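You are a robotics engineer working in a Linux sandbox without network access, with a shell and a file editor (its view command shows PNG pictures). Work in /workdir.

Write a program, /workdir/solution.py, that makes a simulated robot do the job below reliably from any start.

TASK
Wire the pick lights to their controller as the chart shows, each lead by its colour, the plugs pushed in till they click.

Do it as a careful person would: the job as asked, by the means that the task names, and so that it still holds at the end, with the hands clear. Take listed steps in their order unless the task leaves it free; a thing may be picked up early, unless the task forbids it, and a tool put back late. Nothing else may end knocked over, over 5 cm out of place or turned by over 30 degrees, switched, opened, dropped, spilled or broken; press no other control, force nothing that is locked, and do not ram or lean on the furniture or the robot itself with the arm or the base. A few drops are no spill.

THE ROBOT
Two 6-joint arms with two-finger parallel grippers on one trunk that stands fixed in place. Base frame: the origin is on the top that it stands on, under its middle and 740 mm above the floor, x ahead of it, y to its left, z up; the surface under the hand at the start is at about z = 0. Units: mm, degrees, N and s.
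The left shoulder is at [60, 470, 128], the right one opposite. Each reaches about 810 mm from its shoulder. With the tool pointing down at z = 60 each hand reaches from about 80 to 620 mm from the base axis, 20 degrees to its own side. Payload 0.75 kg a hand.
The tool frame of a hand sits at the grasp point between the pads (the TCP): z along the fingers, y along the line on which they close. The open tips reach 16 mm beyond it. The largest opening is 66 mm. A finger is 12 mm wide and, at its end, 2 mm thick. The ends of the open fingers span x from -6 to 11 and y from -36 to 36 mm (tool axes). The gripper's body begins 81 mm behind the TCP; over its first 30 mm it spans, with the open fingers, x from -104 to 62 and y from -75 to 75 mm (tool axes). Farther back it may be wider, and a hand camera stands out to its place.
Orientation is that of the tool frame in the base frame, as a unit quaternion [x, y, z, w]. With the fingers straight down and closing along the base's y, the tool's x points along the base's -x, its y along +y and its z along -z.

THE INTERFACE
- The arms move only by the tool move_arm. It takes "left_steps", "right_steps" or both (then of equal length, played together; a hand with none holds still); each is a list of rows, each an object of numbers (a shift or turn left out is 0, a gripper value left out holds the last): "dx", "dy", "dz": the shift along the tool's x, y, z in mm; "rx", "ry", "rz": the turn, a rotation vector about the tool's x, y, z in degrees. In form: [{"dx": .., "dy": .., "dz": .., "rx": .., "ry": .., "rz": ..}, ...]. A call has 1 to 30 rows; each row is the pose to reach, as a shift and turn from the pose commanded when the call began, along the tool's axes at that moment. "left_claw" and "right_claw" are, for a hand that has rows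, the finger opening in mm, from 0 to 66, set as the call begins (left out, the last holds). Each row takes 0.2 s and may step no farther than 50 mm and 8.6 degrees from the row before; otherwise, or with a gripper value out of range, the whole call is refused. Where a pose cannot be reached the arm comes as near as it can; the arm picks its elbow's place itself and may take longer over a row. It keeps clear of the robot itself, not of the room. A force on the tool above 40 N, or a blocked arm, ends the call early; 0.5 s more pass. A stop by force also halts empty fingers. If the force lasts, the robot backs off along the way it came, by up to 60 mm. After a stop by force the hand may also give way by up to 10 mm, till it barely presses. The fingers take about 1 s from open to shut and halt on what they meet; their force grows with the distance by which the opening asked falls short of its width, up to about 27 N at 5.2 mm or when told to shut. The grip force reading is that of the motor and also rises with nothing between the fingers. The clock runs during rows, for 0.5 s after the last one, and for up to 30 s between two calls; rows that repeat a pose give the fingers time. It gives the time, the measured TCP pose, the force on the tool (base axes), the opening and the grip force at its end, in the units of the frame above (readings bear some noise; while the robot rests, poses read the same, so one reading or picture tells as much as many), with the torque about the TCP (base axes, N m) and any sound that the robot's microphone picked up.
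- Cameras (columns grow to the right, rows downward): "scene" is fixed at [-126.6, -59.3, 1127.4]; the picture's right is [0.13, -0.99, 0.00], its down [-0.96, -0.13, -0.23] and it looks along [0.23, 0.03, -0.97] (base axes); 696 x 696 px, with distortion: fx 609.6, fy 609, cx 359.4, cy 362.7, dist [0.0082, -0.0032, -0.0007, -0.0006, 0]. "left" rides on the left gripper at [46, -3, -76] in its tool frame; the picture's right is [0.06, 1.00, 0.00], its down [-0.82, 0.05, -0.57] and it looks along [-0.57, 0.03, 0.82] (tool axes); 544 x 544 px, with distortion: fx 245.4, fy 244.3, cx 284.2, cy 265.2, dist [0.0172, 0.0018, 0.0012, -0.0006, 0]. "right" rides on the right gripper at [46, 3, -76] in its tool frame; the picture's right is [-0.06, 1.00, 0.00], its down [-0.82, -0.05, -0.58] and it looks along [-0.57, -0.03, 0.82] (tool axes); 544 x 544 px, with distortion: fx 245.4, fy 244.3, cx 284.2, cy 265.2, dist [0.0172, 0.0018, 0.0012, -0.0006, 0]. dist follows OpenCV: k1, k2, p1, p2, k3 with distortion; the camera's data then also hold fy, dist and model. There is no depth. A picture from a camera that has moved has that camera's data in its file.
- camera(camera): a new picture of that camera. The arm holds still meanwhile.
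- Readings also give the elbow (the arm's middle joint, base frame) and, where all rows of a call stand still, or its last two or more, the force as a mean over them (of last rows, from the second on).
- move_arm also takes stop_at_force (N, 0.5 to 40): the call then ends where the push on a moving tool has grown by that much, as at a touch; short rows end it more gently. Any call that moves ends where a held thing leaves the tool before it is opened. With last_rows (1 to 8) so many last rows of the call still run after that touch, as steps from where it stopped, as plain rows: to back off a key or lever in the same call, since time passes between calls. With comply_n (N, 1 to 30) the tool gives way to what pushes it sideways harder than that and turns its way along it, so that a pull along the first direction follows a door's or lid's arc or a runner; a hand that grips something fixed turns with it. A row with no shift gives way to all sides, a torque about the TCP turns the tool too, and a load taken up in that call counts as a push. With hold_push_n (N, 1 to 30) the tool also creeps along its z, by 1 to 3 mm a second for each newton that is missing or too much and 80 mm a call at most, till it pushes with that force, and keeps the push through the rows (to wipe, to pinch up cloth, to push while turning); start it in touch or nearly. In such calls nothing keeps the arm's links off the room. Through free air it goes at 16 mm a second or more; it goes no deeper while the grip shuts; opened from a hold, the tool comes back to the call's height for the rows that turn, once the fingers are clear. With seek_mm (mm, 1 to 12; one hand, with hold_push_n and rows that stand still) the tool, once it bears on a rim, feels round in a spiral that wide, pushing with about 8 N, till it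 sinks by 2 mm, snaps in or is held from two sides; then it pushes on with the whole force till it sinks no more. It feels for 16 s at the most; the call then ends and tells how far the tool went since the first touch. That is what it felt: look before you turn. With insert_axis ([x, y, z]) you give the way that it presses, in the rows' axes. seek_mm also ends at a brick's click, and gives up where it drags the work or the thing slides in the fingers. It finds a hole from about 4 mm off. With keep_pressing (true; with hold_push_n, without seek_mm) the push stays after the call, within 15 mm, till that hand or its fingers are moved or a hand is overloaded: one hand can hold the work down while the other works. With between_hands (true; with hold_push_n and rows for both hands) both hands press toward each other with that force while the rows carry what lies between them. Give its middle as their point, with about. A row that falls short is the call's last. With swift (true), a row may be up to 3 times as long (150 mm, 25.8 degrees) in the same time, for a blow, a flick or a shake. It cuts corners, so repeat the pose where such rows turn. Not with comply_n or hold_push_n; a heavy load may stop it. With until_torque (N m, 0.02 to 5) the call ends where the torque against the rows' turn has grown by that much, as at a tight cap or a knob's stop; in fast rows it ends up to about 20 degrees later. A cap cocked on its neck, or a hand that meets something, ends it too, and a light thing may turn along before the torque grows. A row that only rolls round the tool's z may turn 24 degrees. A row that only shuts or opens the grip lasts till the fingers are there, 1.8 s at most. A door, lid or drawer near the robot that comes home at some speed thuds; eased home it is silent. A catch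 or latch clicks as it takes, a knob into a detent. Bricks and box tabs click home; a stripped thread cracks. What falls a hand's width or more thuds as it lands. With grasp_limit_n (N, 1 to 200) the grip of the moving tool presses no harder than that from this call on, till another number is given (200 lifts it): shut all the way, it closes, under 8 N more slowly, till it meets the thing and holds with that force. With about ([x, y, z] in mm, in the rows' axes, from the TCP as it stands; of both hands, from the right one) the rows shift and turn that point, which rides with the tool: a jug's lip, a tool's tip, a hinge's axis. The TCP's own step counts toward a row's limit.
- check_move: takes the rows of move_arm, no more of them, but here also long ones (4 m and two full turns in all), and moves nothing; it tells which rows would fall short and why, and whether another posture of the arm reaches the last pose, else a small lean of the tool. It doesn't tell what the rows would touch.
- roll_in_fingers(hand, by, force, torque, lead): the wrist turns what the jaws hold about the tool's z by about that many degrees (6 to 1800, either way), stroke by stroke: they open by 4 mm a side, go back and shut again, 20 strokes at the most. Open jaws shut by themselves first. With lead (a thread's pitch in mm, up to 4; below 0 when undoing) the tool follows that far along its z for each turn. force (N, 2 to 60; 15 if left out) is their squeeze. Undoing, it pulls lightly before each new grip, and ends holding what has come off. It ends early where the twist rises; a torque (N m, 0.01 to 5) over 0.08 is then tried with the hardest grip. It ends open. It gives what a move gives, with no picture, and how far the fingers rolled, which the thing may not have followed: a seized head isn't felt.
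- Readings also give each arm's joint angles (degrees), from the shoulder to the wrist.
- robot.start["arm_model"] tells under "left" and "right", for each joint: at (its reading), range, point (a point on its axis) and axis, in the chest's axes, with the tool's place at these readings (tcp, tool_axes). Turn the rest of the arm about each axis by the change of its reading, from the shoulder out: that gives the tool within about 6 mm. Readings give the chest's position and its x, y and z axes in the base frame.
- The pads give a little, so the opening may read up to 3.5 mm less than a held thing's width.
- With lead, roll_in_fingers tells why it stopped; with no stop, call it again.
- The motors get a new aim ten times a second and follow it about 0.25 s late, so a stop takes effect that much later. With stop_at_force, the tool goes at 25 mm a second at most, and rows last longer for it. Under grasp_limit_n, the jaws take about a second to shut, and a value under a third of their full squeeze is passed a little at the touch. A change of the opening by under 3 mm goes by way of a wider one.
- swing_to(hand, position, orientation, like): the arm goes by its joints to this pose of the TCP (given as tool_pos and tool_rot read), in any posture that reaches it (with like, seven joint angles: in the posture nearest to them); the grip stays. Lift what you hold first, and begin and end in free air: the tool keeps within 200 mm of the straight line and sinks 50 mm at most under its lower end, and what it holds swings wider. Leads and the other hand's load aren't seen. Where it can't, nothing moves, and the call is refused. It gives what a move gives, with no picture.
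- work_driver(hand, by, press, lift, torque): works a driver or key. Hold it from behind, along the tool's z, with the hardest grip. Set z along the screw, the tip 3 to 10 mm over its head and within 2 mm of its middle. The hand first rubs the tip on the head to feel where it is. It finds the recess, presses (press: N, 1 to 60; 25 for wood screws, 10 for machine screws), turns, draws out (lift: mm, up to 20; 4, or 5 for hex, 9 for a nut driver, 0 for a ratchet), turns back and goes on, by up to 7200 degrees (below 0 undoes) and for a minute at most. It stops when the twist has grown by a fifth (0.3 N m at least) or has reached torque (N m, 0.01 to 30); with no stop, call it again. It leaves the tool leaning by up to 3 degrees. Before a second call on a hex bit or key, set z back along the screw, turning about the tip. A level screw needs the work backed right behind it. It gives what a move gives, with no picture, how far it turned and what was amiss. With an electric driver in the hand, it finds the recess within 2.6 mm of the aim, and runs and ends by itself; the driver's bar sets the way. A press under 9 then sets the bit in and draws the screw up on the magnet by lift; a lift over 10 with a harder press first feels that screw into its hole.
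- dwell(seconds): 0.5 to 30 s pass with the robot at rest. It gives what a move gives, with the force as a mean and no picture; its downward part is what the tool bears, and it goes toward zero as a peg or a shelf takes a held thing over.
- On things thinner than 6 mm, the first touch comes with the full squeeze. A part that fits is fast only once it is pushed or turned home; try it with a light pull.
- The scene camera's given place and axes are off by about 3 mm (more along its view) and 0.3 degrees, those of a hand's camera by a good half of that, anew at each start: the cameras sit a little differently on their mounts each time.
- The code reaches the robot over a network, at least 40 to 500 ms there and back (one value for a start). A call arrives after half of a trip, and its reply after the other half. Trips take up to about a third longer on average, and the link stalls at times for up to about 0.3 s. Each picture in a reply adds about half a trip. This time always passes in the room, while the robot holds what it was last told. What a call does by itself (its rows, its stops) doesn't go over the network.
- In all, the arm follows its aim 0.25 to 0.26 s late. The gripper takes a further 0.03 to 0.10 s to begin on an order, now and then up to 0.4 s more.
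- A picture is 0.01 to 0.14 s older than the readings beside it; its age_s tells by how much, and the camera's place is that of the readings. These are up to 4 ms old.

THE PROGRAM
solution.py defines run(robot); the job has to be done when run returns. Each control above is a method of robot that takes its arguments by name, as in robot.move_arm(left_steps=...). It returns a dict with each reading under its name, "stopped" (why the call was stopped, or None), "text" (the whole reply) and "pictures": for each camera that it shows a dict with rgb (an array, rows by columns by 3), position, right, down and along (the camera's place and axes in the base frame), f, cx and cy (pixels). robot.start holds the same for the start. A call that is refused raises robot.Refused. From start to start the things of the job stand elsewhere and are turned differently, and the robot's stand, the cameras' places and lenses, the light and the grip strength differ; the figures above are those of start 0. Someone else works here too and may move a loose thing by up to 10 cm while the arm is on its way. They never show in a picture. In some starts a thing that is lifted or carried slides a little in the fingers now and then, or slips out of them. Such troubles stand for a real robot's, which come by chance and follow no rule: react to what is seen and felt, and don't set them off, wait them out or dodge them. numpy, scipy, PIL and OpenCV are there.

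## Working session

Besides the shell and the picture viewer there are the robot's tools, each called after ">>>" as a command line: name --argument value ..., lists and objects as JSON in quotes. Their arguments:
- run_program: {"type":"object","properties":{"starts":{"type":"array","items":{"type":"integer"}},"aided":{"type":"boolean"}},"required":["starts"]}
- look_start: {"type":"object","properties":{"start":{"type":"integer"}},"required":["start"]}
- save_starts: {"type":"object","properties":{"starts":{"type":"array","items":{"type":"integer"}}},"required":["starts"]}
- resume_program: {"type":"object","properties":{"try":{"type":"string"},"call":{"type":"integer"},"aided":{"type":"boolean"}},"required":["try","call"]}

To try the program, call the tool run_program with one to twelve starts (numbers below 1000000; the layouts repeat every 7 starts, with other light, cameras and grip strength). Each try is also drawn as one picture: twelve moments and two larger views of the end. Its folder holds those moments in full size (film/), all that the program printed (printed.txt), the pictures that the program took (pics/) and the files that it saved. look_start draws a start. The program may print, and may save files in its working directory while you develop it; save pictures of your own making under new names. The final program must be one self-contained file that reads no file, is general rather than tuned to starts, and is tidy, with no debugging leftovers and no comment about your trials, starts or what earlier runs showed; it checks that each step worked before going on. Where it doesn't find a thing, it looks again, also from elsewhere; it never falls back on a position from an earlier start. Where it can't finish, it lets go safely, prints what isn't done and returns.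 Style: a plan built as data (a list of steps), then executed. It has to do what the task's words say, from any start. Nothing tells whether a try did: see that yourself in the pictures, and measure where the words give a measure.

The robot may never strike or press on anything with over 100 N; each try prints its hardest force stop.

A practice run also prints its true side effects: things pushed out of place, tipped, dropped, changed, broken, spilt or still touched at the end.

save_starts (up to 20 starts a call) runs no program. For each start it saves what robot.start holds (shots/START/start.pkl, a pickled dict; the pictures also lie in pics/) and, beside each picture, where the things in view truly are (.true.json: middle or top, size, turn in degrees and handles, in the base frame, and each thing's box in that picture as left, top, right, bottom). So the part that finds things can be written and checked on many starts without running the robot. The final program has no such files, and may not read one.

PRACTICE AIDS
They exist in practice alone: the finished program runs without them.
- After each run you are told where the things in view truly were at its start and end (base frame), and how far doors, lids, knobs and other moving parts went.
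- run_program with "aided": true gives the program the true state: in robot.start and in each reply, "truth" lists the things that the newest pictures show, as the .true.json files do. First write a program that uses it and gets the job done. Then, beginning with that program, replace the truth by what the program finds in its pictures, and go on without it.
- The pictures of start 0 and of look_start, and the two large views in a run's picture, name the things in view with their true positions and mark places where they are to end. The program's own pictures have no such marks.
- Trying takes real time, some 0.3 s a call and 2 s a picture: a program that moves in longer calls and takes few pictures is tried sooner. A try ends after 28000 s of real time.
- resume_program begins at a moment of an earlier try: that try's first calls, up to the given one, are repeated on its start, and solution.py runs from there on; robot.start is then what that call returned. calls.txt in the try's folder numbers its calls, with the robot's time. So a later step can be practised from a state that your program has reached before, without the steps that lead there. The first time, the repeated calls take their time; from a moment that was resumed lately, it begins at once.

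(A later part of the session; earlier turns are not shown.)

>>> resume_program --try "028_start148" --call 101

```text
start 148: the program ran to its end; ended at 372 s after 108 calls; force stops 0; side effects: none; picture: runs/036_start148/film.png
truly, at the start (base frame, mm): red lead middle [113.0, -224.0, 3.0]; red plug middle [207.0, -185.0, 7.0], turned -94.0 degrees; red plug middle [201.0, -275.0, 7.0], turned -94.0 degrees; green lead middle [66.0, 87.0, 3.0]; green plug middle [168.0, 97.0, 7.0], turned -111.0 degrees; green plug middle [135.0, 13.0, 7.0], turned -111.0 degrees; blue lead middle [69.0, 258.0, 3.0]; blue plug middle [170.0, 275.0, 7.0], turned -107.0 degrees; blue plug middle [143.0, 189.0, 7.0], turned -107.0 degrees; yellow lead middle [16.0, -290.0, 4.0]; yellow plug middle [113.0, -257.0, 7.0], turned -97.0 degrees; yellow plug middle [102.0, -346.0, 7.0], turned -97.0 degrees; wiring chart middle [405.0, 75.0, 131.0], turned -86.0 degrees
truly, at the end (base frame, mm): red lead middle [74.0, -134.0, 10.0]; red plug middle [207.0, -156.0, 7.0], turned 91.0 degrees; red plug middle [100.0, -93.0, 10.0], turned 58.0 degrees; green lead middle [91.0, 100.0, 3.0]; green plug middle [196.0, 85.0, 7.0], turned -124.0 degrees; green plug middle [137.0, 13.0, 7.0], turned -120.0 degrees; blue lead middle [69.0, 258.0, 3.0]; blue plug middle [170.0, 275.0, 7.0], turned -107.0 degrees; blue plug middle [143.0, 189.0, 7.0], turned -107.0 degrees; yellow lead middle [38.0, -219.0, 4.0]; yellow plug middle [132.0, -173.0, 7.0], turned -101.0 degrees; yellow plug middle [100.0, -332.0, 7.0], turned -137.0 degrees; wiring chart middle [405.0, 75.0, 131.0], turned -86.0 degrees
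truly, parts that move: teal mailer right lid wing turns from 90 (shut) to 0 (open) degrees: 0 at the start, 0 to 0 on the way, 0 at the end
Trouble at the step 'plug in both ends of the red lead': the red plug lay on its side
Trouble at the step 'plug in both ends of the red lead': the red plug lay on its side
Trouble at the step 'plug in both ends of the red lead': the fingers did not close on the red plug
Trouble at the step 'plug in both ends of the red lead': the fingers did not close on the red plug
Trouble at the step 'plug in both ends of the red lead': the fingers did not close on the red plug
Not done: plug in both ends of the green lead.
Not done: plug in both ends of the red lead.
Not done: plug in both ends of the blue lead.
Not done: plug in both ends of the yellow lead.
picks 5 touches 0 shoves 0 troubles 5 pulls 0 views 36
```

```bash
cd /workdir; ls; ls src; wc -l src/*.py; cat build.sh; cat final.py
```

```text
__pycache__
an1.py
an2.py
build.sh
cal1.py
cal10.py
cal2.py
cal3.py
cal4.py
cal5.py
cal6.py
cal7.py
cal8.py
cal9.py
camoff.pkl
cams.pkl
camsurvey.pkl
col1.py
colstat.pkl
core.py
crop.py
dev_arm.py
ed.py
exp.py
final.py
final_candidate.py
fits.pkl
inhand.pkl
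kin.py
lay.py
lg.sh
maps.py
mont.py
o.txt
o0.txt
o1.txt
os
osim.py
osum.sh
pics
plug0.py
runs
shots
solution.py
src
src_bak_0750
src_bak_1250
src_bak_1500
src_bak_1620
start0
t1.py
t10.py
t11.py
t12.py
t13.py
t14.py
t15.py
t16.py
t17.py
t18.py
t19.py
t2.py
t20.py
t21.py
t22.py
t23.py
t24.py
t25.py
t26.py
t27.py
t28.py
t29.py
t3.py
t30.py
t4.py
t5.py
t6.py
t7.py
t8.py
t9.py
t_cal.py
util.py
v
vis0.py
vs.py
a_geo.py
b_cal.py
c_plug.py
d_arm.py
dev.py
e_table.py
exp0.py
exp1.py
exp2.py
exp3.py
exp4.py
exp5.py
f_grasp.py
faults.py
g_job.py
only.py
  188 src/a_geo.py
  263 src/b_cal.py
   83 src/c_plug.py
  177 src/d_arm.py
   26 src/dev.py
  102 src/e_table.py
   34 src/exp0.py
   62 src/exp1.py
   34 src/exp2.py
   13 src/exp3.py
   18 src/exp4.py
    4 src/exp5.py
   72 src/f_grasp.py
   80 src/faults.py
  576 src/g_job.py
    3 src/only.py
 1735 total
cd /workdir/src; cat a_geo.py b_cal.py c_plug.py d_arm.py dev.py e_table.py f_grasp.py g_job.py "$@" > ../solution.py; python3 -m py_compile ../solution.py
import sys,re
parts=[open('/workdir/src/'+f).read().strip('\n') for f in('a_geo.py','b_cal.py','c_plug.py','d_arm.py','e_table.py','f_grasp.py','g_job.py')]
s='\n\n\n'.join(parts)+'\n'
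s=''.join(l for l in s.splitlines(True) if not l.rstrip().endswith('#DBG'))
open(sys.argv[1],'w').write(s)
```

```bash
cd /workdir; cat src/g_job.py
```

```text
# ---------------------------------------------------------------- the job

Step = namedtuple("Step", "what action arguments tries")

TRAVEL_HEIGHT, CARRY_HEIGHT = 115.0, 72.0
CROSSING = 110.0  # how far a hand may go past the mast
SLACK = 230.0  # a plug that is taken farther than this from its lead's other plug drags that one along
LOOP_DEPTH = 165.0  # a wired lead lies within this distance of the boxes
APPROACH = pose((-10, 0, 14))  # from where the fingers come down on a plug
SHUT = 4.0  # fingers that are closer than this hold nothing
FLAT = 13.3  # they stay wider than this on a plug that lies flat, and not on one that lies on its side
TIPPING = 50  # such a plug falls flat from a hand that is rolled by this much
GOOD_FIT = 0.35  # the share of a plug's outline that a picture has to show
SURE, LIKELY = 0.78, 0.58  # how well a patch on the table's map matches a plug
SEATED_DEPTH = 10.0  # a latched plug's nose is seen at least this deep in its port
# Poses from which a hand looks at the boxes: box (from its own end of the rail), place, heading, lean, roll.
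RAIL_LOOKS = [(0, (-70, 0, 100), 0, 8, 0), (0, (-60, -55, 70), 25, 22, 12), (1, (-75, 60, 70), -28, 0, 14),
              (1, (-50, 0, 58), 0, 15, 0), (2, (-75, 55, 75), -25, 20, -14), (2, (-60, 0, 60), 0, 10, 0),
              (2, (-75, -25, 70), 22, 0, 0)]
# Places from which a hand looks at the table, with its leans there.
TABLE_LOOKS = [((135, 175, 205), (12, -15)), ((165, 60, 190), (10, -20)), ((170, 320, 205), (5, -20, -40))]
BACK_LOOK = ((150, 190, 205), (-40,))
# Where a plug's tip is aimed, from the middle of its port, try by try.
AIMS = [(0, 0), (0, 0), (0, 0), (0, 1.3), (1.3, 0), (0, -1.3), (-1.3, 0), (0, 0)]


class Job:
    """The steps of the job. Each returns whether its aim is reached, or raises Trouble."""

    def __init__(self, robot):
        self.robot = robot
        self.troubles = (Trouble, robot.Refused, ValueError, IndexError, cv2.error)  # the last three: a fit breaks down
        self.arms = {hand: Arm(robot, hand, Chain(robot.start, hand)) for hand in HANDS}
        self.out = set(HANDS)  # the hands that are not parked
        self.table = Table()
        self.wiring = self.calibration = None
        self.held = None  # colour and grasp of the plug in a hand
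        self.entered = {}  # the ports that hold a plug, with its colour
        self.latched, self.home = set(), set()  # those where it has latched; those where it was then seen fully in
        self.misses, self.failed = 0, []  # the tries, and their grasps, since the fingers last held something
        self.tipping = 45
        self.tugged = []  # the places where the fingers have just missed a cable

    @property
    def level(self):
        """The height of the table's top."""
        return self.calibration.rail()[2, 3]

    # ------------------------------------------------------------ moving about

    def travel(self, arm, target, height=TRAVEL_HEIGHT, claw=None):
        """Goes up, across in front of the mast, and down to the target."""
        for hand in self.out - {arm.hand}:
            self.park(hand)
        self.out.add(arm.hand)
        first, last = raised(arm.tool, height), raised(target, height)
        way = [between(first, last, share) for share in np.linspace(0, 1, 7)[1:-1]]
        for tool in way:
            outward = unit(np.array([max(tool[0, 3], 0) + 50, tool[1, 3], 0]))
            while mast_clearance(tool, arm.gap) < 25 and tool[0, 3] < 185:
                tool[:3, 3] += 5 * outward
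            while base_clearance(tool, arm.gap, arm.chain.points[0]) < 8 and tool[2, 3] < 190:
                tool[1, 3] -= 5 * arm.side
        arm.go(first, *way, last, target, step=40, claw=claw)

    def park(self, hand):
        arm = self.arms[hand]
        if hand in self.out:
            others, self.out = self.out - {hand}, set()
            try:
                arm.bend()
                self.travel(arm, hand_pose((250, 430 * arm.side, 225)))
            finally:
                self.out |= others
            self.out.discard(hand)
        return True

    def arm_near(self, place):
        return self.arms[HANDS[int(place[1, 3] < 0)]]

    def usable(self, hand, tool, opening):
        arm = self.arms[hand]
        return (-arm.side * tool[1, 3] < np.clip(tool[0, 3] - 25, 0, CROSSING) and mast_clearance(tool, opening) > 4
                and base_clearance(tool, opening, arm.chain.points[0]) > 2
                and rail_clearance(tool, opening, self.calibration.rail()) > 2 and arm.reaches(tool))

    # ------------------------------------------------------------ looking

    def look_from_above(self, arm, lean):
        self.travel(arm, hand_pose((250, 170 * arm.side, 370), 0, lean, -20 * arm.side), claw=66)
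        return arm.look()

    def overviews(self):
        """Pictures of the rail and the chart: one from the scene camera, then pairs from the two hands."""
        yield [View(self.robot.camera(camera="scene")["pictures"]["scene"])]
        for lean in (8, 24, 36):
            yield [self.look_from_above(arm, lean) for arm in self.arms.values()]

    def find_chart_and_rail(self):
        buttons = None
        for views in self.overviews():
            rows = [row for row in map(find_buttons, views) if row is not None]
            say("   buttons", [row.ravel() for row in rows])  #DBG
            if rows and buttons is None:
                left, right = (row - row[CONTROLLER] for row in (rows[0], rows[-1]))  # each end from its own side
                buttons = np.r_[left[:CONTROLLER], right[CONTROLLER:]] + np.mean(rows, 0)[CONTROLLER]
            charts = [] if buttons is None else [read_chart(view, buttons) for view in views]
            say("   charts", [bool(chart) for chart in charts])  #DBG
            self.wiring = next(filter(None, charts), None)
            if self.wiring:
                self.calibration = Calibration({hand: arm.chain for hand, arm in self.arms.items()}, buttons)
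                for arm in self.arms.values():
                    arm.calibration = self.calibration
                say(self.wiring, self.calibration.values[24:])  #DBG
                return True
        return False

    def measure_box(self, arm, count, place, heading, lean, roll):
        box = count if arm.hand == "left" else BOXES - 1 - count
        target = hand_pose(np.multiply(place, (1, arm.side, 1)), heading * arm.side, lean, roll * arm.side)
        self.travel(arm, self.calibration.box(box) @ target, height=CARRY_HEIGHT, claw=66)
        return self.calibration.add(arm.look(), box, search=True)

    def calibrate(self, hand):
        """Measures the boxes on a hand's side, and with them that arm; a look that fails is taken again."""
        arm, missed = self.arms[hand], RAIL_LOOKS
        for _ in range(2):
            missed = [look for look in missed if not self.measure_box(arm, *look)]
            say("   missed", missed)  #DBG
        say(hand, self.calibration.values[self.calibration.ARM[hand]], self.calibration.values[24:])  #DBG
        self.look_at_table(arm, *TABLE_LOOKS[0])
        return len(missed) <= 2 and len({look[0] for look in RAIL_LOOKS if look not in missed}) == 3

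    def look_at_table(self, arm, place, leans):
        poses = [hand_pose(np.multiply(place, (1, arm.side, 1)), 0, lean) for lean in leans]
        self.travel(arm, poses[0], claw=66)
        for index, target in enumerate(poses):
            if index:
                arm.go(target)
            self.table.update(arm.look(), [self.seat(port) for port in self.entered])
        keepmap(self.table)  #DBG

    def loose_plugs(self, colour, least=LIKELY):
        return self.table.plugs(colour, self.loose_count(colour), least, self.level)

    def loose_count(self, colour):
        return 2 - list(self.entered.values()).count(colour)

    def find_plugs(self, colour):
        """Looks for a lead's loose plugs from one place after another, till all of them are seen well."""
        hands = sorted(HANDS, key=lambda hand: hand not in self.out)
        for (place, leans), hand in itertools.product(TABLE_LOOKS, hands):
            if len(self.loose_plugs(colour, SURE)) == self.loose_count(colour):
                break
            self.look_at_table(self.arms[hand], place, leans)
        plugs = self.loose_plugs(colour)
        if not plugs:
            raise Trouble(f"no loose {colour} plug is in sight")
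        return plugs

    def seat(self, port, depth=NOSE):
        """The pose of a plug whose nose is so deep in a port."""
        return self.calibration.port(port) @ pose((depth - TIP, 0, 0))

    def check_port(self, arm, colour, port):
        """Looks at a port and notes its state; returns how deep its plug is in, or None if it has none."""
        self.travel(arm, pose((-14, 0, 24)) @ Grasp(arm.hand).tool(self.seat(port)), height=CARRY_HEIGHT, claw=40)
        view = arm.look()
        fit = max((fit_plug([view], colour, self.seat(port, depth), (4, 1, 1, 3, 4, 3)) for depth in (NOSE, 6)),
                  key=lambda fit: fit.share)
        depth, *aside = apply(inv(self.calibration.port(port)) @ fit.pose, (TIP, 0, 0))
        say("   in port", port, np.r_[depth, aside], "%.2f" % fit.share, "latched" if port in self.latched else "")  #DBG
        self.home.discard(port)
        if fit.share < 0.3 or depth < 1.5 or np.abs(aside).max() > 4:
            self.entered.pop(port, None)
            self.latched.discard(port)
            return None
        self.entered[port] = colour
        if port in self.latched and depth > SEATED_DEPTH:
            self.home.add(port)
        return depth

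    # ------------------------------------------------------------ choosing

    def grasps(self, plug, port=None):
        """The grasps that can take this plug, the handiest first; with a port, those that can also plug it in."""
        places = [plug] + ([] if port is None else [self.seat(port)])
        stretch = lambda hand: max(np.linalg.norm(place[:3, 3] - self.arms[hand].chain.points[0]) for place in places)
        for tilt, hand in itertools.product(TILTS, sorted(HANDS, key=stretch)):
            grasp = Grasp(hand, *tilt)
            if (sum(other[:4] == grasp[:4] for other in self.failed) < 2 and (port is None or self.serves(grasp, port))
                    and self.takes(grasp, plug)):
                yield grasp

    def takes(self, grasp, plug):
        return (mast_clearance(grasp.tool(plug @ APPROACH), 44) > 0
                and self.usable(grasp.hand, grasp.tool(plug), grasp.opening))

    def handy(self, plug):
        return any(abs(grasp.roll) <= 10 for grasp in self.grasps(plug))

    def serves(self, grasp, port):
        return grasp.firm and self.usable(grasp.hand, grasp.carried(self.seat(port)), 2 * BODY[1])

    def suits(self, grasp, place, port):
        """Whether a grasp can bring a plug from this place to the port, even if it springs aside as it is let go."""
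        return self.serves(grasp, port) and all(
            self.usable(grasp.hand, grasp.tool(place @ pose((0, aside, 0), (0, 0, turn))), 60)
            for aside, turn in ((0, -25), (0, 25), (-10, 0), (10, 0)))

    def in_loop(self, colour, places, margin=0):
        """Which of the places lie where the lead of that colour will lie once it is wired."""
        left, right = (apply(inv(self.calibration.port(port)), places) for port in self.wiring[colour])
        return (left[..., 0] > -LOOP_DEPTH - margin) & (left[..., 1] < 20 + margin) & (right[..., 1] > -20 - margin)

    def spot(self, colour, plug, grasp, near, port=None, avoid=(), heading=0, roll=0):
        """A free place next to `near` where this grasp can lay the plug down: within reach of its lead's other
        plug and on its own side of that, outside the loops of the leads to avoid, and fit to go into the port."""
        grid = np.array(list(itertools.product(range(10, 171, 10), range(-400, 401, 10), range(-60, 61, 20))), float)
        places, turns = np.c_[grid[:, :2], np.full(len(grid), self.level + BODY[2])], grid[:, 2]
        ways = np.c_[np.cos(np.radians(turns)), np.sin(np.radians(turns)), 0 * turns]
        room = self.table.room(colour, plug)(places[:, None] + ways[:, None] * np.arange(-24, 25, 6)[:, None]).min(1)
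        cost = np.linalg.norm(places - near, axis=1) + np.abs(turns - heading) + 8 * np.maximum(0, 24 - room)
        for other in LEADS:
            cost += 1000 * (other in avoid) * self.in_loop(other, places, 30)
            cost += 100 * self.wired(other) * self.in_loop(other, places, 5)
        for other in self.wiring[colour]:
            if other in self.entered:
                cost += 1000 * (np.linalg.norm(places - self.seat(other)[:3, 3], axis=1) > SLACK)
        loose = self.loose_plugs(colour)
        if len(loose) == 2:
            side, other = max(zip((-1, 1), loose), key=lambda pair: distance(pair[1], plug))
            cost += np.interp(side * (places[:, 1] - other[1, 3]), (44, 45, 80), (2000, 50, 0))
        arm, fallback = self.arms[grasp.hand], None
        within = (arm.side * places[:, 1] > -CROSSING) & (np.linalg.norm(places, axis=1) > 110)
        for index in np.flatnonzero(within)[np.argsort(cost[within])][:400]:
            place = flat(*places[index], turns[index])
            if self.usable(grasp.hand, grasp._replace(roll=roll).tool(place), 40):
                if port is None or any(self.suits(Grasp(hand), place, port) for hand in HANDS):
                    return place
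                fallback = place if fallback is None else fallback
        if fallback is None:
            raise Trouble(f"there is no place for the {colour} plug")
        return fallback

    # ------------------------------------------------------------ handling a plug

    def pick(self, colour, plug, grasp):
        """Takes a plug from the table; returns the grasp as it came to be and the plug's pose in the hand."""
        arm = self.arms[grasp.hand]
        self.misses += 1
        say("  pick", colour, show(plug), grasp)  #DBG
        self.travel(arm, pose((0, 0, 42)) @ grasp.tool(plug), claw=44)
        views = [arm.look()]
        self.table.update(views[0], [self.seat(port) for port in self.entered])
        near = [seen for seen in self.loose_plugs(colour) if distance(seen, plug) < 25]
        fit = max((fit_lying_plug(views, colour, guess, 12) for guess in near + [plug]), key=lambda fit: fit.share)
        say("   hover", show(fit.pose), "%.2f" % fit.share)  #DBG
        if fit.share < GOOD_FIT:
            raise Trouble(f"the {colour} plug is no longer where it was seen")
        grasp = free_pinch(views[0], fit.pose, grasp, self.failed)
        if not self.takes(grasp, fit.pose):
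            grasp = next((free_pinch(views[0], fit.pose, other, self.failed) for other in self.grasps(fit.pose)
                          if other[:2] == grasp[:2]), grasp)
        self.failed.append(grasp)
        if not self.takes(grasp, fit.pose):
            raise Trouble(f"the {colour} plug is out of this hand's reach")
< truncated lines 268-290 >
...hand)

    def see_in_hand(self, arm, view, colour, in_hand):
        """The held plug's pose in the tool's frame, or None where the picture does not show it well."""
        if arm.gap < SHUT:
            raise Trouble(f"the {colour} plug has slipped out of the fingers")
        fit = fit_plug([view], colour, view.tool @ in_hand, (4, 3, 4, 2, 8, 3))
        say("   in hand", show(inv(view.tool @ in_hand) @ fit.pose), "tips", apply(inv(fit.pose) @ view.tool, FINGER_TIP), "%.2f" % fit.share)  #DBG
        return inv(view.tool) @ fit.pose if fit.share > GOOD_FIT else None

    def lay_down(self, place, roll=0):
        _, grasp = self.held
        arm, target = self.arms[grasp.hand], grasp._replace(rise=grasp.rise + 1, roll=roll).tool(place)
        say("  lay down", show(place), roll)  #DBG
        self.travel(arm, pose((0, 0, 15)) @ target, height=CARRY_HEIGHT)
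        arm.go(target, step=5)
        self.release(arm)

    def release(self, arm):
        self.held = None
        arm.grip(26)
        arm.go(pose((0, 0, 25)) @ arm.tool, step=12)

    def can_insert(self, arm, in_hand, port):
        if in_hand is None:
            return False
        back, _, height = apply(inv(in_hand), FINGER_TIP)
        return -12.5 < back < 2 and height < -0.5 and self.usable(arm.hand, self.seat(port) @ inv(in_hand), arm.gap)

    def push(self, arm, in_hand, port, forces, aim=(0, 0)):
        """Pushes the plug into its port harder and harder till it clicks; returns where its tip has come."""
        mouth = self.calibration.port(port)
        tip = lambda: apply(inv(mouth) @ arm.tool @ in_hand, (TIP, 0, 0))
        for force in forces:
            if not arm.clicked:
                depth = min(tip()[0] + 1.5, NOSE)
                arm.press(self.seat(port, depth) @ pose((0, *aim)) @ inv(in_hand), mouth, force)
                say("      tip", tip())  #DBG
        return tip()

    def holds(self, arm, port):
        """Pulls lightly at the plug in the fingers: one that has latched stays in."""
        mouth, before = self.calibration.port(port), arm.tool
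        for force in (0, -1.5, -2.5, -3.5):
            arm.press(pose(1.5 * np.sign(force) * mouth[:3, 0]) @ arm.tool, mouth, force)
            say("      pull", force, difference(arm.tool, before)[:3])  #DBG
            if difference(before, arm.tool)[:3] @ mouth[:3, 0] > 2.5:
                return False
        return True

    def push_home(self, arm, in_hand, port, forces):
        """Pushes a plug that has entered its port till it latches, and lets it go."""
        self.push(arm, in_hand, port, forces)
        latched = arm.clicked or self.holds(arm, port)
        if not latched:
            self.push(arm, in_hand, port, forces)
        if latched or arm.clicked:
            self.latched.add(port)
        arm.press(arm.tool, self.seat(port), 0)
        self.release(arm)

    def insert(self, arm, colour, in_hand, port):
        """Brings the held plug's nose into the port and pushes; returns whether it went in."""
        at = lambda depth, aim=(0, 0): self.seat(port, depth) @ pose((0, *aim)) @ inv(in_hand)
        self.travel(arm, at(-30), height=CARRY_HEIGHT)
        correction = np.zeros(2)
        for aim in AIMS:
            arm.go(at(-15, correction), step=5)
            view = arm.look()
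            self.calibration.add(view, port // 2)
            say("   port seen", self.calibration.sightings[-1].view is view)  #DBG
            in_hand = self.see_in_hand(arm, view, colour, in_hand)
            if not self.can_insert(arm, in_hand, port):
                break
            arm.clicked = False
            arm.go(at(-10, aim + correction), at(1.5, aim + correction), step=3)
            touch = self.push(arm, in_hand, port, ())
            say("   touch", port, aim, correction, touch)  #DBG
            if self.push(arm, in_hand, port, (5, 7, 9), aim + correction / 2)[0] > 3:
                self.entered[port] = colour
                self.push_home(arm, in_hand, port, range(11, 22, 2))
                return True
            correction = np.clip(correction + 0.7 * (aim - touch[1:]), -3, 3)
            arm.press(pose(-4 * self.seat(port)[:3, 0]) @ arm.tool, self.seat(port), -1)
        arm.go(pose(-15 * self.seat(port)[:3, 0]) @ arm.tool, step=8)
        return False

    def shove(self, arm, port, depth):
        """Pushes home a plug that is in its port, with the fingers on its boot and against the back of its body."""
        grasp, plug = Grasp(arm.hand, lean=20, back=BODY[0] + 7, opening=22, rise=-3), self.seat(port, depth)
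        arm.go(grasp.tool(plug @ APPROACH @ pose((0, 0, 5))), step=12, claw=grasp.opening, hold=1)
        arm.go(grasp.tool(plug), step=4)
        arm.grip(0)
        if arm.gap < SHUT:
            raise Trouble("the fingers did not close on the plug in the port")
        arm.clicked = False
        self.push_home(arm, inv(arm.tool) @ plug, port, range(10, 29, 3))

    def let_go(self):
        """After trouble: lays down what a hand still holds, opens it and lifts it clear."""
        if self.held:
            colour, grasp = self.held
            arm = self.arms[grasp.hand]
            here = flat(*arm.tool[:3, 3])
            in_port = any(distance(self.seat(port), here) < 25 for port in self.entered)
            if arm.gap > SHUT and not in_port:
                with contextlib.suppress(*self.troubles):
                    arm.go(pose((-20 * (here[0, 3] > 150), 0, 0)) @ arm.tool, step=8)
                    self.lay_down(self.spot(colour, here, grasp, here[:3, 3]))
        for hand in self.out:
            if self.held or self.arms[hand].tool[2, 3] < TRAVEL_HEIGHT:
                with contextlib.suppress(*self.troubles):
                    self.release(self.arms[hand])

    def move(self, colour, plug, near, **wishes):
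        """Carries a plug to a free spot."""
        grasp = next(self.grasps(plug), None)
        if grasp is None:
            self.failed = []
            raise Trouble(f"no hand can take the {colour} plug")
        grasp, _ = self.pick(colour, plug, grasp)
        self.lay_down(self.spot(colour, plug, grasp, near, **wishes))

    def tug(self, colour, plug):
        """Shifts a plug by its cable, away from the mast or an arm's base; tells whether there was a way to."""
        posts = [np.zeros(3)] + [arm.chain.points[0] for arm in self.arms.values()]
        outward = unit(min(((plug[:3, 3] - post) * (1, 1, 0) for post in posts), key=np.linalg.norm))
        self.misses, self.failed = 0, []
        self.look_at_table(self.arm_near(plug), *BACK_LOOK)
        for place in self.table.cable(colour, apply(plug, (-65, 0, 0)), self.level):
            pull = pose(70 * unit(2 * outward + unit(place[:3, 3] - plug[:3, 3])))
            for grasp in self.grasps(place):
                arm, target = self.arms[grasp.hand], grasp._replace(back=0, rise=1.5).tool(place)
                if (grasp.roll == 0 and all(distance(place, other) > 20 for other in self.tugged)
                        and self.usable(grasp.hand, pull @ target, grasp.opening)):
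                    say("  tug", colour, show(plug), "at", show(place), "by", pull[:2, 3], grasp)  #DBG
                    self.tugged.append(place)
                    self.travel(arm, pose((0, 0, 20)) @ target, claw=grasp.opening)
                    arm.go(target, step=5)
                    arm.grip(0)
                    if arm.gap < 1.5:
                        raise Trouble(f"the fingers did not close on the {colour} cable")
                    arm.go(pose((0, 0, 10)) @ target, pose((0, 0, 10)) @ pull @ target, step=12)
                    self.release(arm)
                    self.tugged = []
                    return True
        self.tugged = []
        return False

    def plug_in(self, colour, plug, grasp, port):
        """Takes a plug and pushes it into the port; one that sits badly in the hand is laid down again."""
        grasp, in_hand = self.pick(colour, plug, grasp)
        arm = self.arms[grasp.hand]
        ready = grasp.firm and self.can_insert(arm, in_hand, port)
        if ready and self.insert(arm, colour, in_hand, port):
            self.check_port(arm, colour, port)
            return
        self.lay_down(self.spot(colour, plug, grasp, self.front(port), port))
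        if ready:
            self.calibrate(grasp.hand)

    # ------------------------------------------------------------ the steps for a lead

    def front(self, port):
        return self.seat(port, -65)[:3, 3] * (1, 1, 0)

    def make_room(self, colour, earlier):
        """Moves the loose plugs of other leads from where this lead is going to lie, one in each go."""
        self.look_at_table(self.arm_near(self.seat(self.wiring[colour][0])), *TABLE_LOOKS[0])
        for other in LEADS:
            for plug in self.loose_plugs(other):
                if other != colour and self.in_loop(colour, plug[:3, 3]):
                    with self.table.changing(other):
                        self.move(other, plug, plug[:3, 3], avoid=earlier[other] + (colour,))
                    return False
        return True

    def may_go_first(self, port, other_plug, other_port):
        """Whether a port can be served while its lead's other plug still lies loose."""
        away = other_plug[:3, 3] - self.seat(port)[:3, 3]
        return away[1] * (port - other_port) > 30 and np.linalg.norm(away) < SLACK + 80

    def advance(self, colour, ports):
        """Plugs in one of a lead's loose plugs or, where none can go in as they lie, lays one better."""
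        pairs = list(zip(self.find_plugs(colour), ports))
        if sum(self.front(port)[1] - plug[1, 3] for plug, port in pairs) < 0:
            pairs.reverse()  # the plug that goes ahead comes first
        for (plug, port), (other, other_port) in zip(pairs, pairs[::-1]):
            if self.misses >= 3 or not self.handy(plug):
                if self.misses < 6 and port != other_port and distance(plug, other) < 150 and self.handy(other):
                    aside = (150, plug[1, 3] + SLACK * (port - other_port), 0)
                    return self.move(colour, other, aside, port=other_port)
                if self.tug(colour, plug):
                    return None
        for (plug, port), other in zip(pairs, pairs[::-1]):
            grasp = next(self.grasps(plug, port), None)
            if grasp and (len(pairs) == 1 or self.may_go_first(port, *other)):
                return self.plug_in(colour, plug, grasp, port)
        plug, port = pairs[0]
        if np.linalg.norm(self.front(port) - plug[:3, 3]) < 120 and next(self.grasps(plug, port), None):
            return self.move(colour, pairs[-1][0], self.front(pairs[-1][1]), port=pairs[-1][1])
        ahead = self.front(port)[1] - pairs[-1][0][1, 3]
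        heading = 60 * np.sign(ahead) if len(pairs) == 2 and abs(ahead) > SLACK else 0
        return self.move(colour, plug, self.front(port), port=port, heading=heading)

    def wire(self, colour):
        """One go at a lead."""
        ports = [port for port in self.wiring[colour] if port not in self.home]
        begun = [port for port in ports if port in self.entered]
        if begun:
            arm = self.arm_near(self.seat(begun[0]))
            depth = self.check_port(arm, colour, begun[0])
            if depth is not None and begun[0] not in self.home:
                self.shove(arm, begun[0], depth)
                self.check_port(arm, colour, begun[0])
        elif ports:
            with self.table.changing(colour):
                self.advance(colour, ports)
        return self.wired(colour)

    def wired(self, colour):
        return bool(self.wiring) and self.home.issuperset(self.wiring[colour])

    def inspect(self, colour):
        """Looks at both ends of a lead once more, and mends what is amiss."""
        for port in self.wiring[colour][::-1]:
            self.check_port(self.arm_near(self.seat(port)), colour, port)
        return self.wire(colour)

    def wiring_plan(self):
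        """The steps for all leads. A lead is wired once no loose plug lies in its place, and a long way is
        gone late, when the leads that it crosses are fast."""
        plugs = {colour: self.loose_plugs(colour) for colour in LEADS}
        goals = {colour: self.front(self.wiring[colour][0])[1] for colour in LEADS}
        ways = {colour: goals[colour] - plugs[colour][0][1, 3] if plugs[colour] else 0 for colour in LEADS}

        def hindrance(first, later):
            apart = goals[first] - goals[later]
            crossing = apart * (apart - ways[first] + ways[later]) < 0 and abs(ways[first]) > abs(ways[later])
            return (sum(self.in_loop(first, plug[:3, 3]) for plug in plugs[later]) + 3 * crossing
                    + 0.3 * sum(not self.handy(plug) for plug in plugs[first]) + abs(ways[first]) / 2000)

        costs = {pair: hindrance(*pair) for pair in itertools.permutations(LEADS, 2)}
        order = min(itertools.permutations(LEADS), key=lambda o: sum(map(costs.get, itertools.combinations(o, 2))))
        earlier = {colour: order[:order.index(colour)] for colour in order}
        plan = []
        for colour in order:
            plan += [Step(f"make room for the {colour} lead", self.make_room, (colour, earlier), 6),
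                     Step(f"plug in both ends of the {colour} lead", self.wire, (colour,), 18)]
        return plan + [Step(f"find the {colour} lead in its two ports", self.inspect, (colour,), 6)
                       for colour in sorted(LEADS, key=self.wiring.get, reverse=True)]


def carry_out(job, plan):
    """Runs each step till it has worked or its tries are used up; returns the steps that are not done."""
    undone = []
    for step in plan:
        say("STEP", step.what)  #DBG
        for _ in range(step.tries):
            try:
                if step.action(*step.arguments):
                    break
            except job.troubles as trouble:
                say("TROUBLE", repr(trouble))  #DBG
                limit(job)  #DBG
                print(f"Trouble at the step '{step.what}': {trouble}")
                job.let_go()
        else:
            undone.append(step.what)
    return undone


def run(robot):
    job = Job(robot)
    parking = [Step(f"park the {hand} hand", job.park, (hand,), 3) for hand in HANDS]
    preparation = parking + [Step("find the chart and the boxes", job.find_chart_and_rail, (), 2)]
    calibration = [Step(f"measure the boxes with the {hand} hand", job.calibrate, (hand,), 3) for hand in HANDS[::-1]]
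    undone = carry_out(job, preparation) or carry_out(job, calibration)
    if not undone:
        carry_out(job, job.wiring_plan())
    undone += [f"plug in both ends of the {colour} lead" for colour in LEADS if not job.wired(colour)]
    undone += carry_out(job, parking)
    for what in undone:
        print(f"Not done: {what}.")
    if not undone:
        print("All four leads are wired as the chart shows, and every plug has latched.")
    summary(job)  #DBG
```

```bash
cd /workdir; sed -n 262,296p src/g_job.py; diff src_bak_1620/g_job.py src/g_job.py; for f in a_geo b_cal c_plug d_arm e_table f_grasp; do diff src_bak_1620/$f.py src/$f.py; done; cat ed.py
```

```text
        if not self.takes(grasp, fit.pose):
            grasp = next((free_pinch(views[0], fit.pose, other, self.failed) for other in self.grasps(fit.pose)
                          if other[:2] == grasp[:2]), grasp)
        self.failed.append(grasp)
        if not self.takes(grasp, fit.pose):
            raise Trouble(f"the {colour} plug is out of this hand's reach")
        arm.go(grasp.tool(fit.pose @ APPROACH), step=12, claw=grasp.opening, hold=1)
        views.append(arm.look())
        lying = flat(*fit.pose[:2, 3], self.level + BODY[2], heading_of(fit.pose))
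        fit = fit_lying_plug(views, colour, lying, 5)
        say("   near", show(fit.pose), "%.2f" % fit.share, grasp)  #DBG
        if fit.share < GOOD_FIT:
            raise Trouble(f"the {colour} plug has moved")
        plug = raised(fit.pose, self.level + BODY[2] - 1.5)
        arm.go(grasp.tool(plug @ pose((0, 0, 5))), grasp.tool(plug), step=4)
        arm.grip(0)
        if not (SHUT if grasp.back > BODY[0] else 11) < arm.gap < 17.5 + abs(grasp.roll) / 10:
            raise Trouble(f"the fingers did not close on the {colour} plug")
        self.held, self.misses, self.failed = (colour, grasp), 0, []
        in_hand = inv(arm.tool) @ plug
        in_hand[1, 3] = 0
        in_hand[:3, :3] = (inv(grasp.carried(plug)) @ flat(0, 0, 0, heading_of(plug)))[:3, :3]
        arm.go(pose(plug[:3, :3] @ (-6, 0, 0) + (0, 0, 28)) @ arm.tool, step=12)
        if grasp.back < BODY[0] and SHUT < arm.gap < FLAT:
            self.tipping *= -1
            roll, heading = self.tipping * arm.side, 60 * np.sign(self.tipping) * arm.side
            self.lay_down(self.spot(colour, plug, grasp, (90, 170 * arm.side, 0), heading=heading, roll=roll), roll)
            raise Trouble(f"the {colour} plug lay on its side")
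        return grasp, self.see_in_hand(arm, arm.look(), colour, in_hand)

    def see_in_hand(self, arm, view, colour, in_hand):
        """The held plug's pose in the tool's frame, or None where the picture does not show it well."""
        if arm.gap < SHUT:
            raise Trouble(f"the {colour} plug has slipped out of the fingers")
        fit = fit_plug([view], colour, view.tool @ in_hand, (4, 3, 4, 2, 8, 3))
10a11,12
> FLAT = 13.3  # they stay wider than this on a plug that lies flat, and not on one that lies on its side
> TIPPING = 50  # such a plug falls flat from a hand that is rolled by this much
38a41,42
>         self.tipping = 45
>         self.tugged = []  # the places where the fingers have just missed a cable
212c216
<     def spot(self, colour, plug, grasp, near, port=None, avoid=(), heading=0):
---
>     def spot(self, colour, plug, grasp, near, port=None, avoid=(), heading=0, roll=0):
220,221c224,226
<         for other in avoid:
<             cost += 1000 * self.in_loop(other, places, 30)
---
>         for other in LEADS:
>             cost += 1000 * (other in avoid) * self.in_loop(other, places, 30)
>             cost += 100 * self.wired(other) * self.in_loop(other, places, 5)
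228c233
<             cost += 2000 * (side * (places[:, 1] - other[1, 3]) < 80)
---
>             cost += np.interp(side * (places[:, 1] - other[1, 3]), (44, 45, 80), (2000, 50, 0))
233c238
<             if self.usable(grasp.hand, grasp.carried(place), 40):
---
>             if self.usable(grasp.hand, grasp._replace(roll=roll).tool(place), 40):
252,253c257
<         fits = [fit_plug(views, colour, guess, (5, 5, 1.5, 5, 5, 12)) for guess in near + [plug]]
<         fit = max(fits, key=lambda fit: fit.share)
---
>         fit = max((fit_lying_plug(views, colour, guess, 12) for guess in near + [plug]), key=lambda fit: fit.share)
267c271
<         fit = fit_plug(views, colour, lying, (5, 5, 1.5, 5, 5, 5))
---
>         fit = fit_lying_plug(views, colour, lying, 5)
280a285,289
>         if grasp.back < BODY[0] and SHUT < arm.gap < FLAT:
>             self.tipping *= -1
>             roll, heading = self.tipping * arm.side, 60 * np.sign(self.tipping) * arm.side
>             self.lay_down(self.spot(colour, plug, grasp, (90, 170 * arm.side, 0), heading=heading, roll=roll), roll)
>             raise Trouble(f"the {colour} plug lay on its side")
291c300
<     def lay_down(self, place):
---
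>     def lay_down(self, place, roll=0):
293,294c302,303
<         arm, target = self.arms[grasp.hand], grasp._replace(rise=grasp.rise + 1).carried(place)
<         say("  lay down", show(place))  #DBG
---
>         arm, target = self.arms[grasp.hand], grasp._replace(rise=grasp.rise + 1, roll=roll).tool(place)
>         say("  lay down", show(place), roll)  #DBG
413,414c422,424
<                 arm, target = self.arms[grasp.hand], grasp._replace(back=0, rise=-1.5).tool(place)
<                 if grasp.roll == 0 and self.usable(grasp.hand, pull @ target, grasp.opening):
---
>                 arm, target = self.arms[grasp.hand], grasp._replace(back=0, rise=1.5).tool(place)
>                 if (grasp.roll == 0 and all(distance(place, other) > 20 for other in self.tugged)
>                         and self.usable(grasp.hand, pull @ target, grasp.opening)):
415a426
>                     self.tugged.append(place)
422a434
>                     self.tugged = []
423a436
>         self.tugged = []
510,514c523,533
<         ways = {colour: sum(abs(self.front(port)[1] - plug[1, 3]) + 2 * SLACK * (not self.handy(plug))
<                             for plug, port in zip(plugs[colour], self.wiring[colour])) for colour in LEADS}
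<         order = min(itertools.permutations(LEADS), key=lambda order: sum(
<             sum(self.in_loop(first, plug[:3, 3]) for plug in plugs[later]) + ways[first] / 400
<             for first, later in itertools.combinations(order, 2)))
---
>         goals = {colour: self.front(self.wiring[colour][0])[1] for colour in LEADS}
>         ways = {colour: goals[colour] - plugs[colour][0][1, 3] if plugs[colour] else 0 for colour in LEADS}
> 
>         def hindrance(first, later):
>             apart = goals[first] - goals[later]
>             crossing = apart * (apart - ways[first] + ways[later]) < 0 and abs(ways[first]) > abs(ways[later])
>             return (sum(self.in_loop(first, plug[:3, 3]) for plug in plugs[later]) + 3 * crossing
>                     + 0.3 * sum(not self.handy(plug) for plug in plugs[first]) + abs(ways[first]) / 2000)
> 
>         costs = {pair: hindrance(*pair) for pair in itertools.permutations(LEADS, 2)}
>         order = min(itertools.permutations(LEADS), key=lambda o: sum(map(costs.get, itertools.combinations(o, 2))))
6a7
> ON_SIDE = pose((0, 0, BODY[1] - BODY[2]), (90, 0, 0))
70a72,81
> 
> 
> def fit_lying_plug(views, colour, guess, turn):
>     """Fits a plug on the table; one that lies on its side gets the pose that it would have lying flat."""
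>     fit = fit_plug(views, colour, guess, (5, 5, 1.5, 5, 5, turn))
>     if fit.share < 0.6:
>         other = fit_plug(views, colour, guess @ ON_SIDE, (5, 1.5, 5, 5, turn, 5))
>         if other.share > fit.share + 0.1:
>             return Fit(other.pose @ inv(ON_SIDE), other.share)
>     return fit
87c87
<                 return found
---
>                 return np.clip(found, *(self.chain.limits + (4, -4)).T)
def sub(f,a,b):
    s=open('/workdir/src/'+f).read(); assert s.count(a)==1,(f,a,s.count(a)); open('/workdir/src/'+f,'w').write(s.replace(a,b))
def cut(f,a,z,b):
    s=open('/workdir/src/'+f).read(); assert s.count(a)==1,(f,a,s.count(a)); i=s.index(a); j=s.index(z,i); open('/workdir/src/'+f,'w').write(s[:i]+b+s[j:])
```

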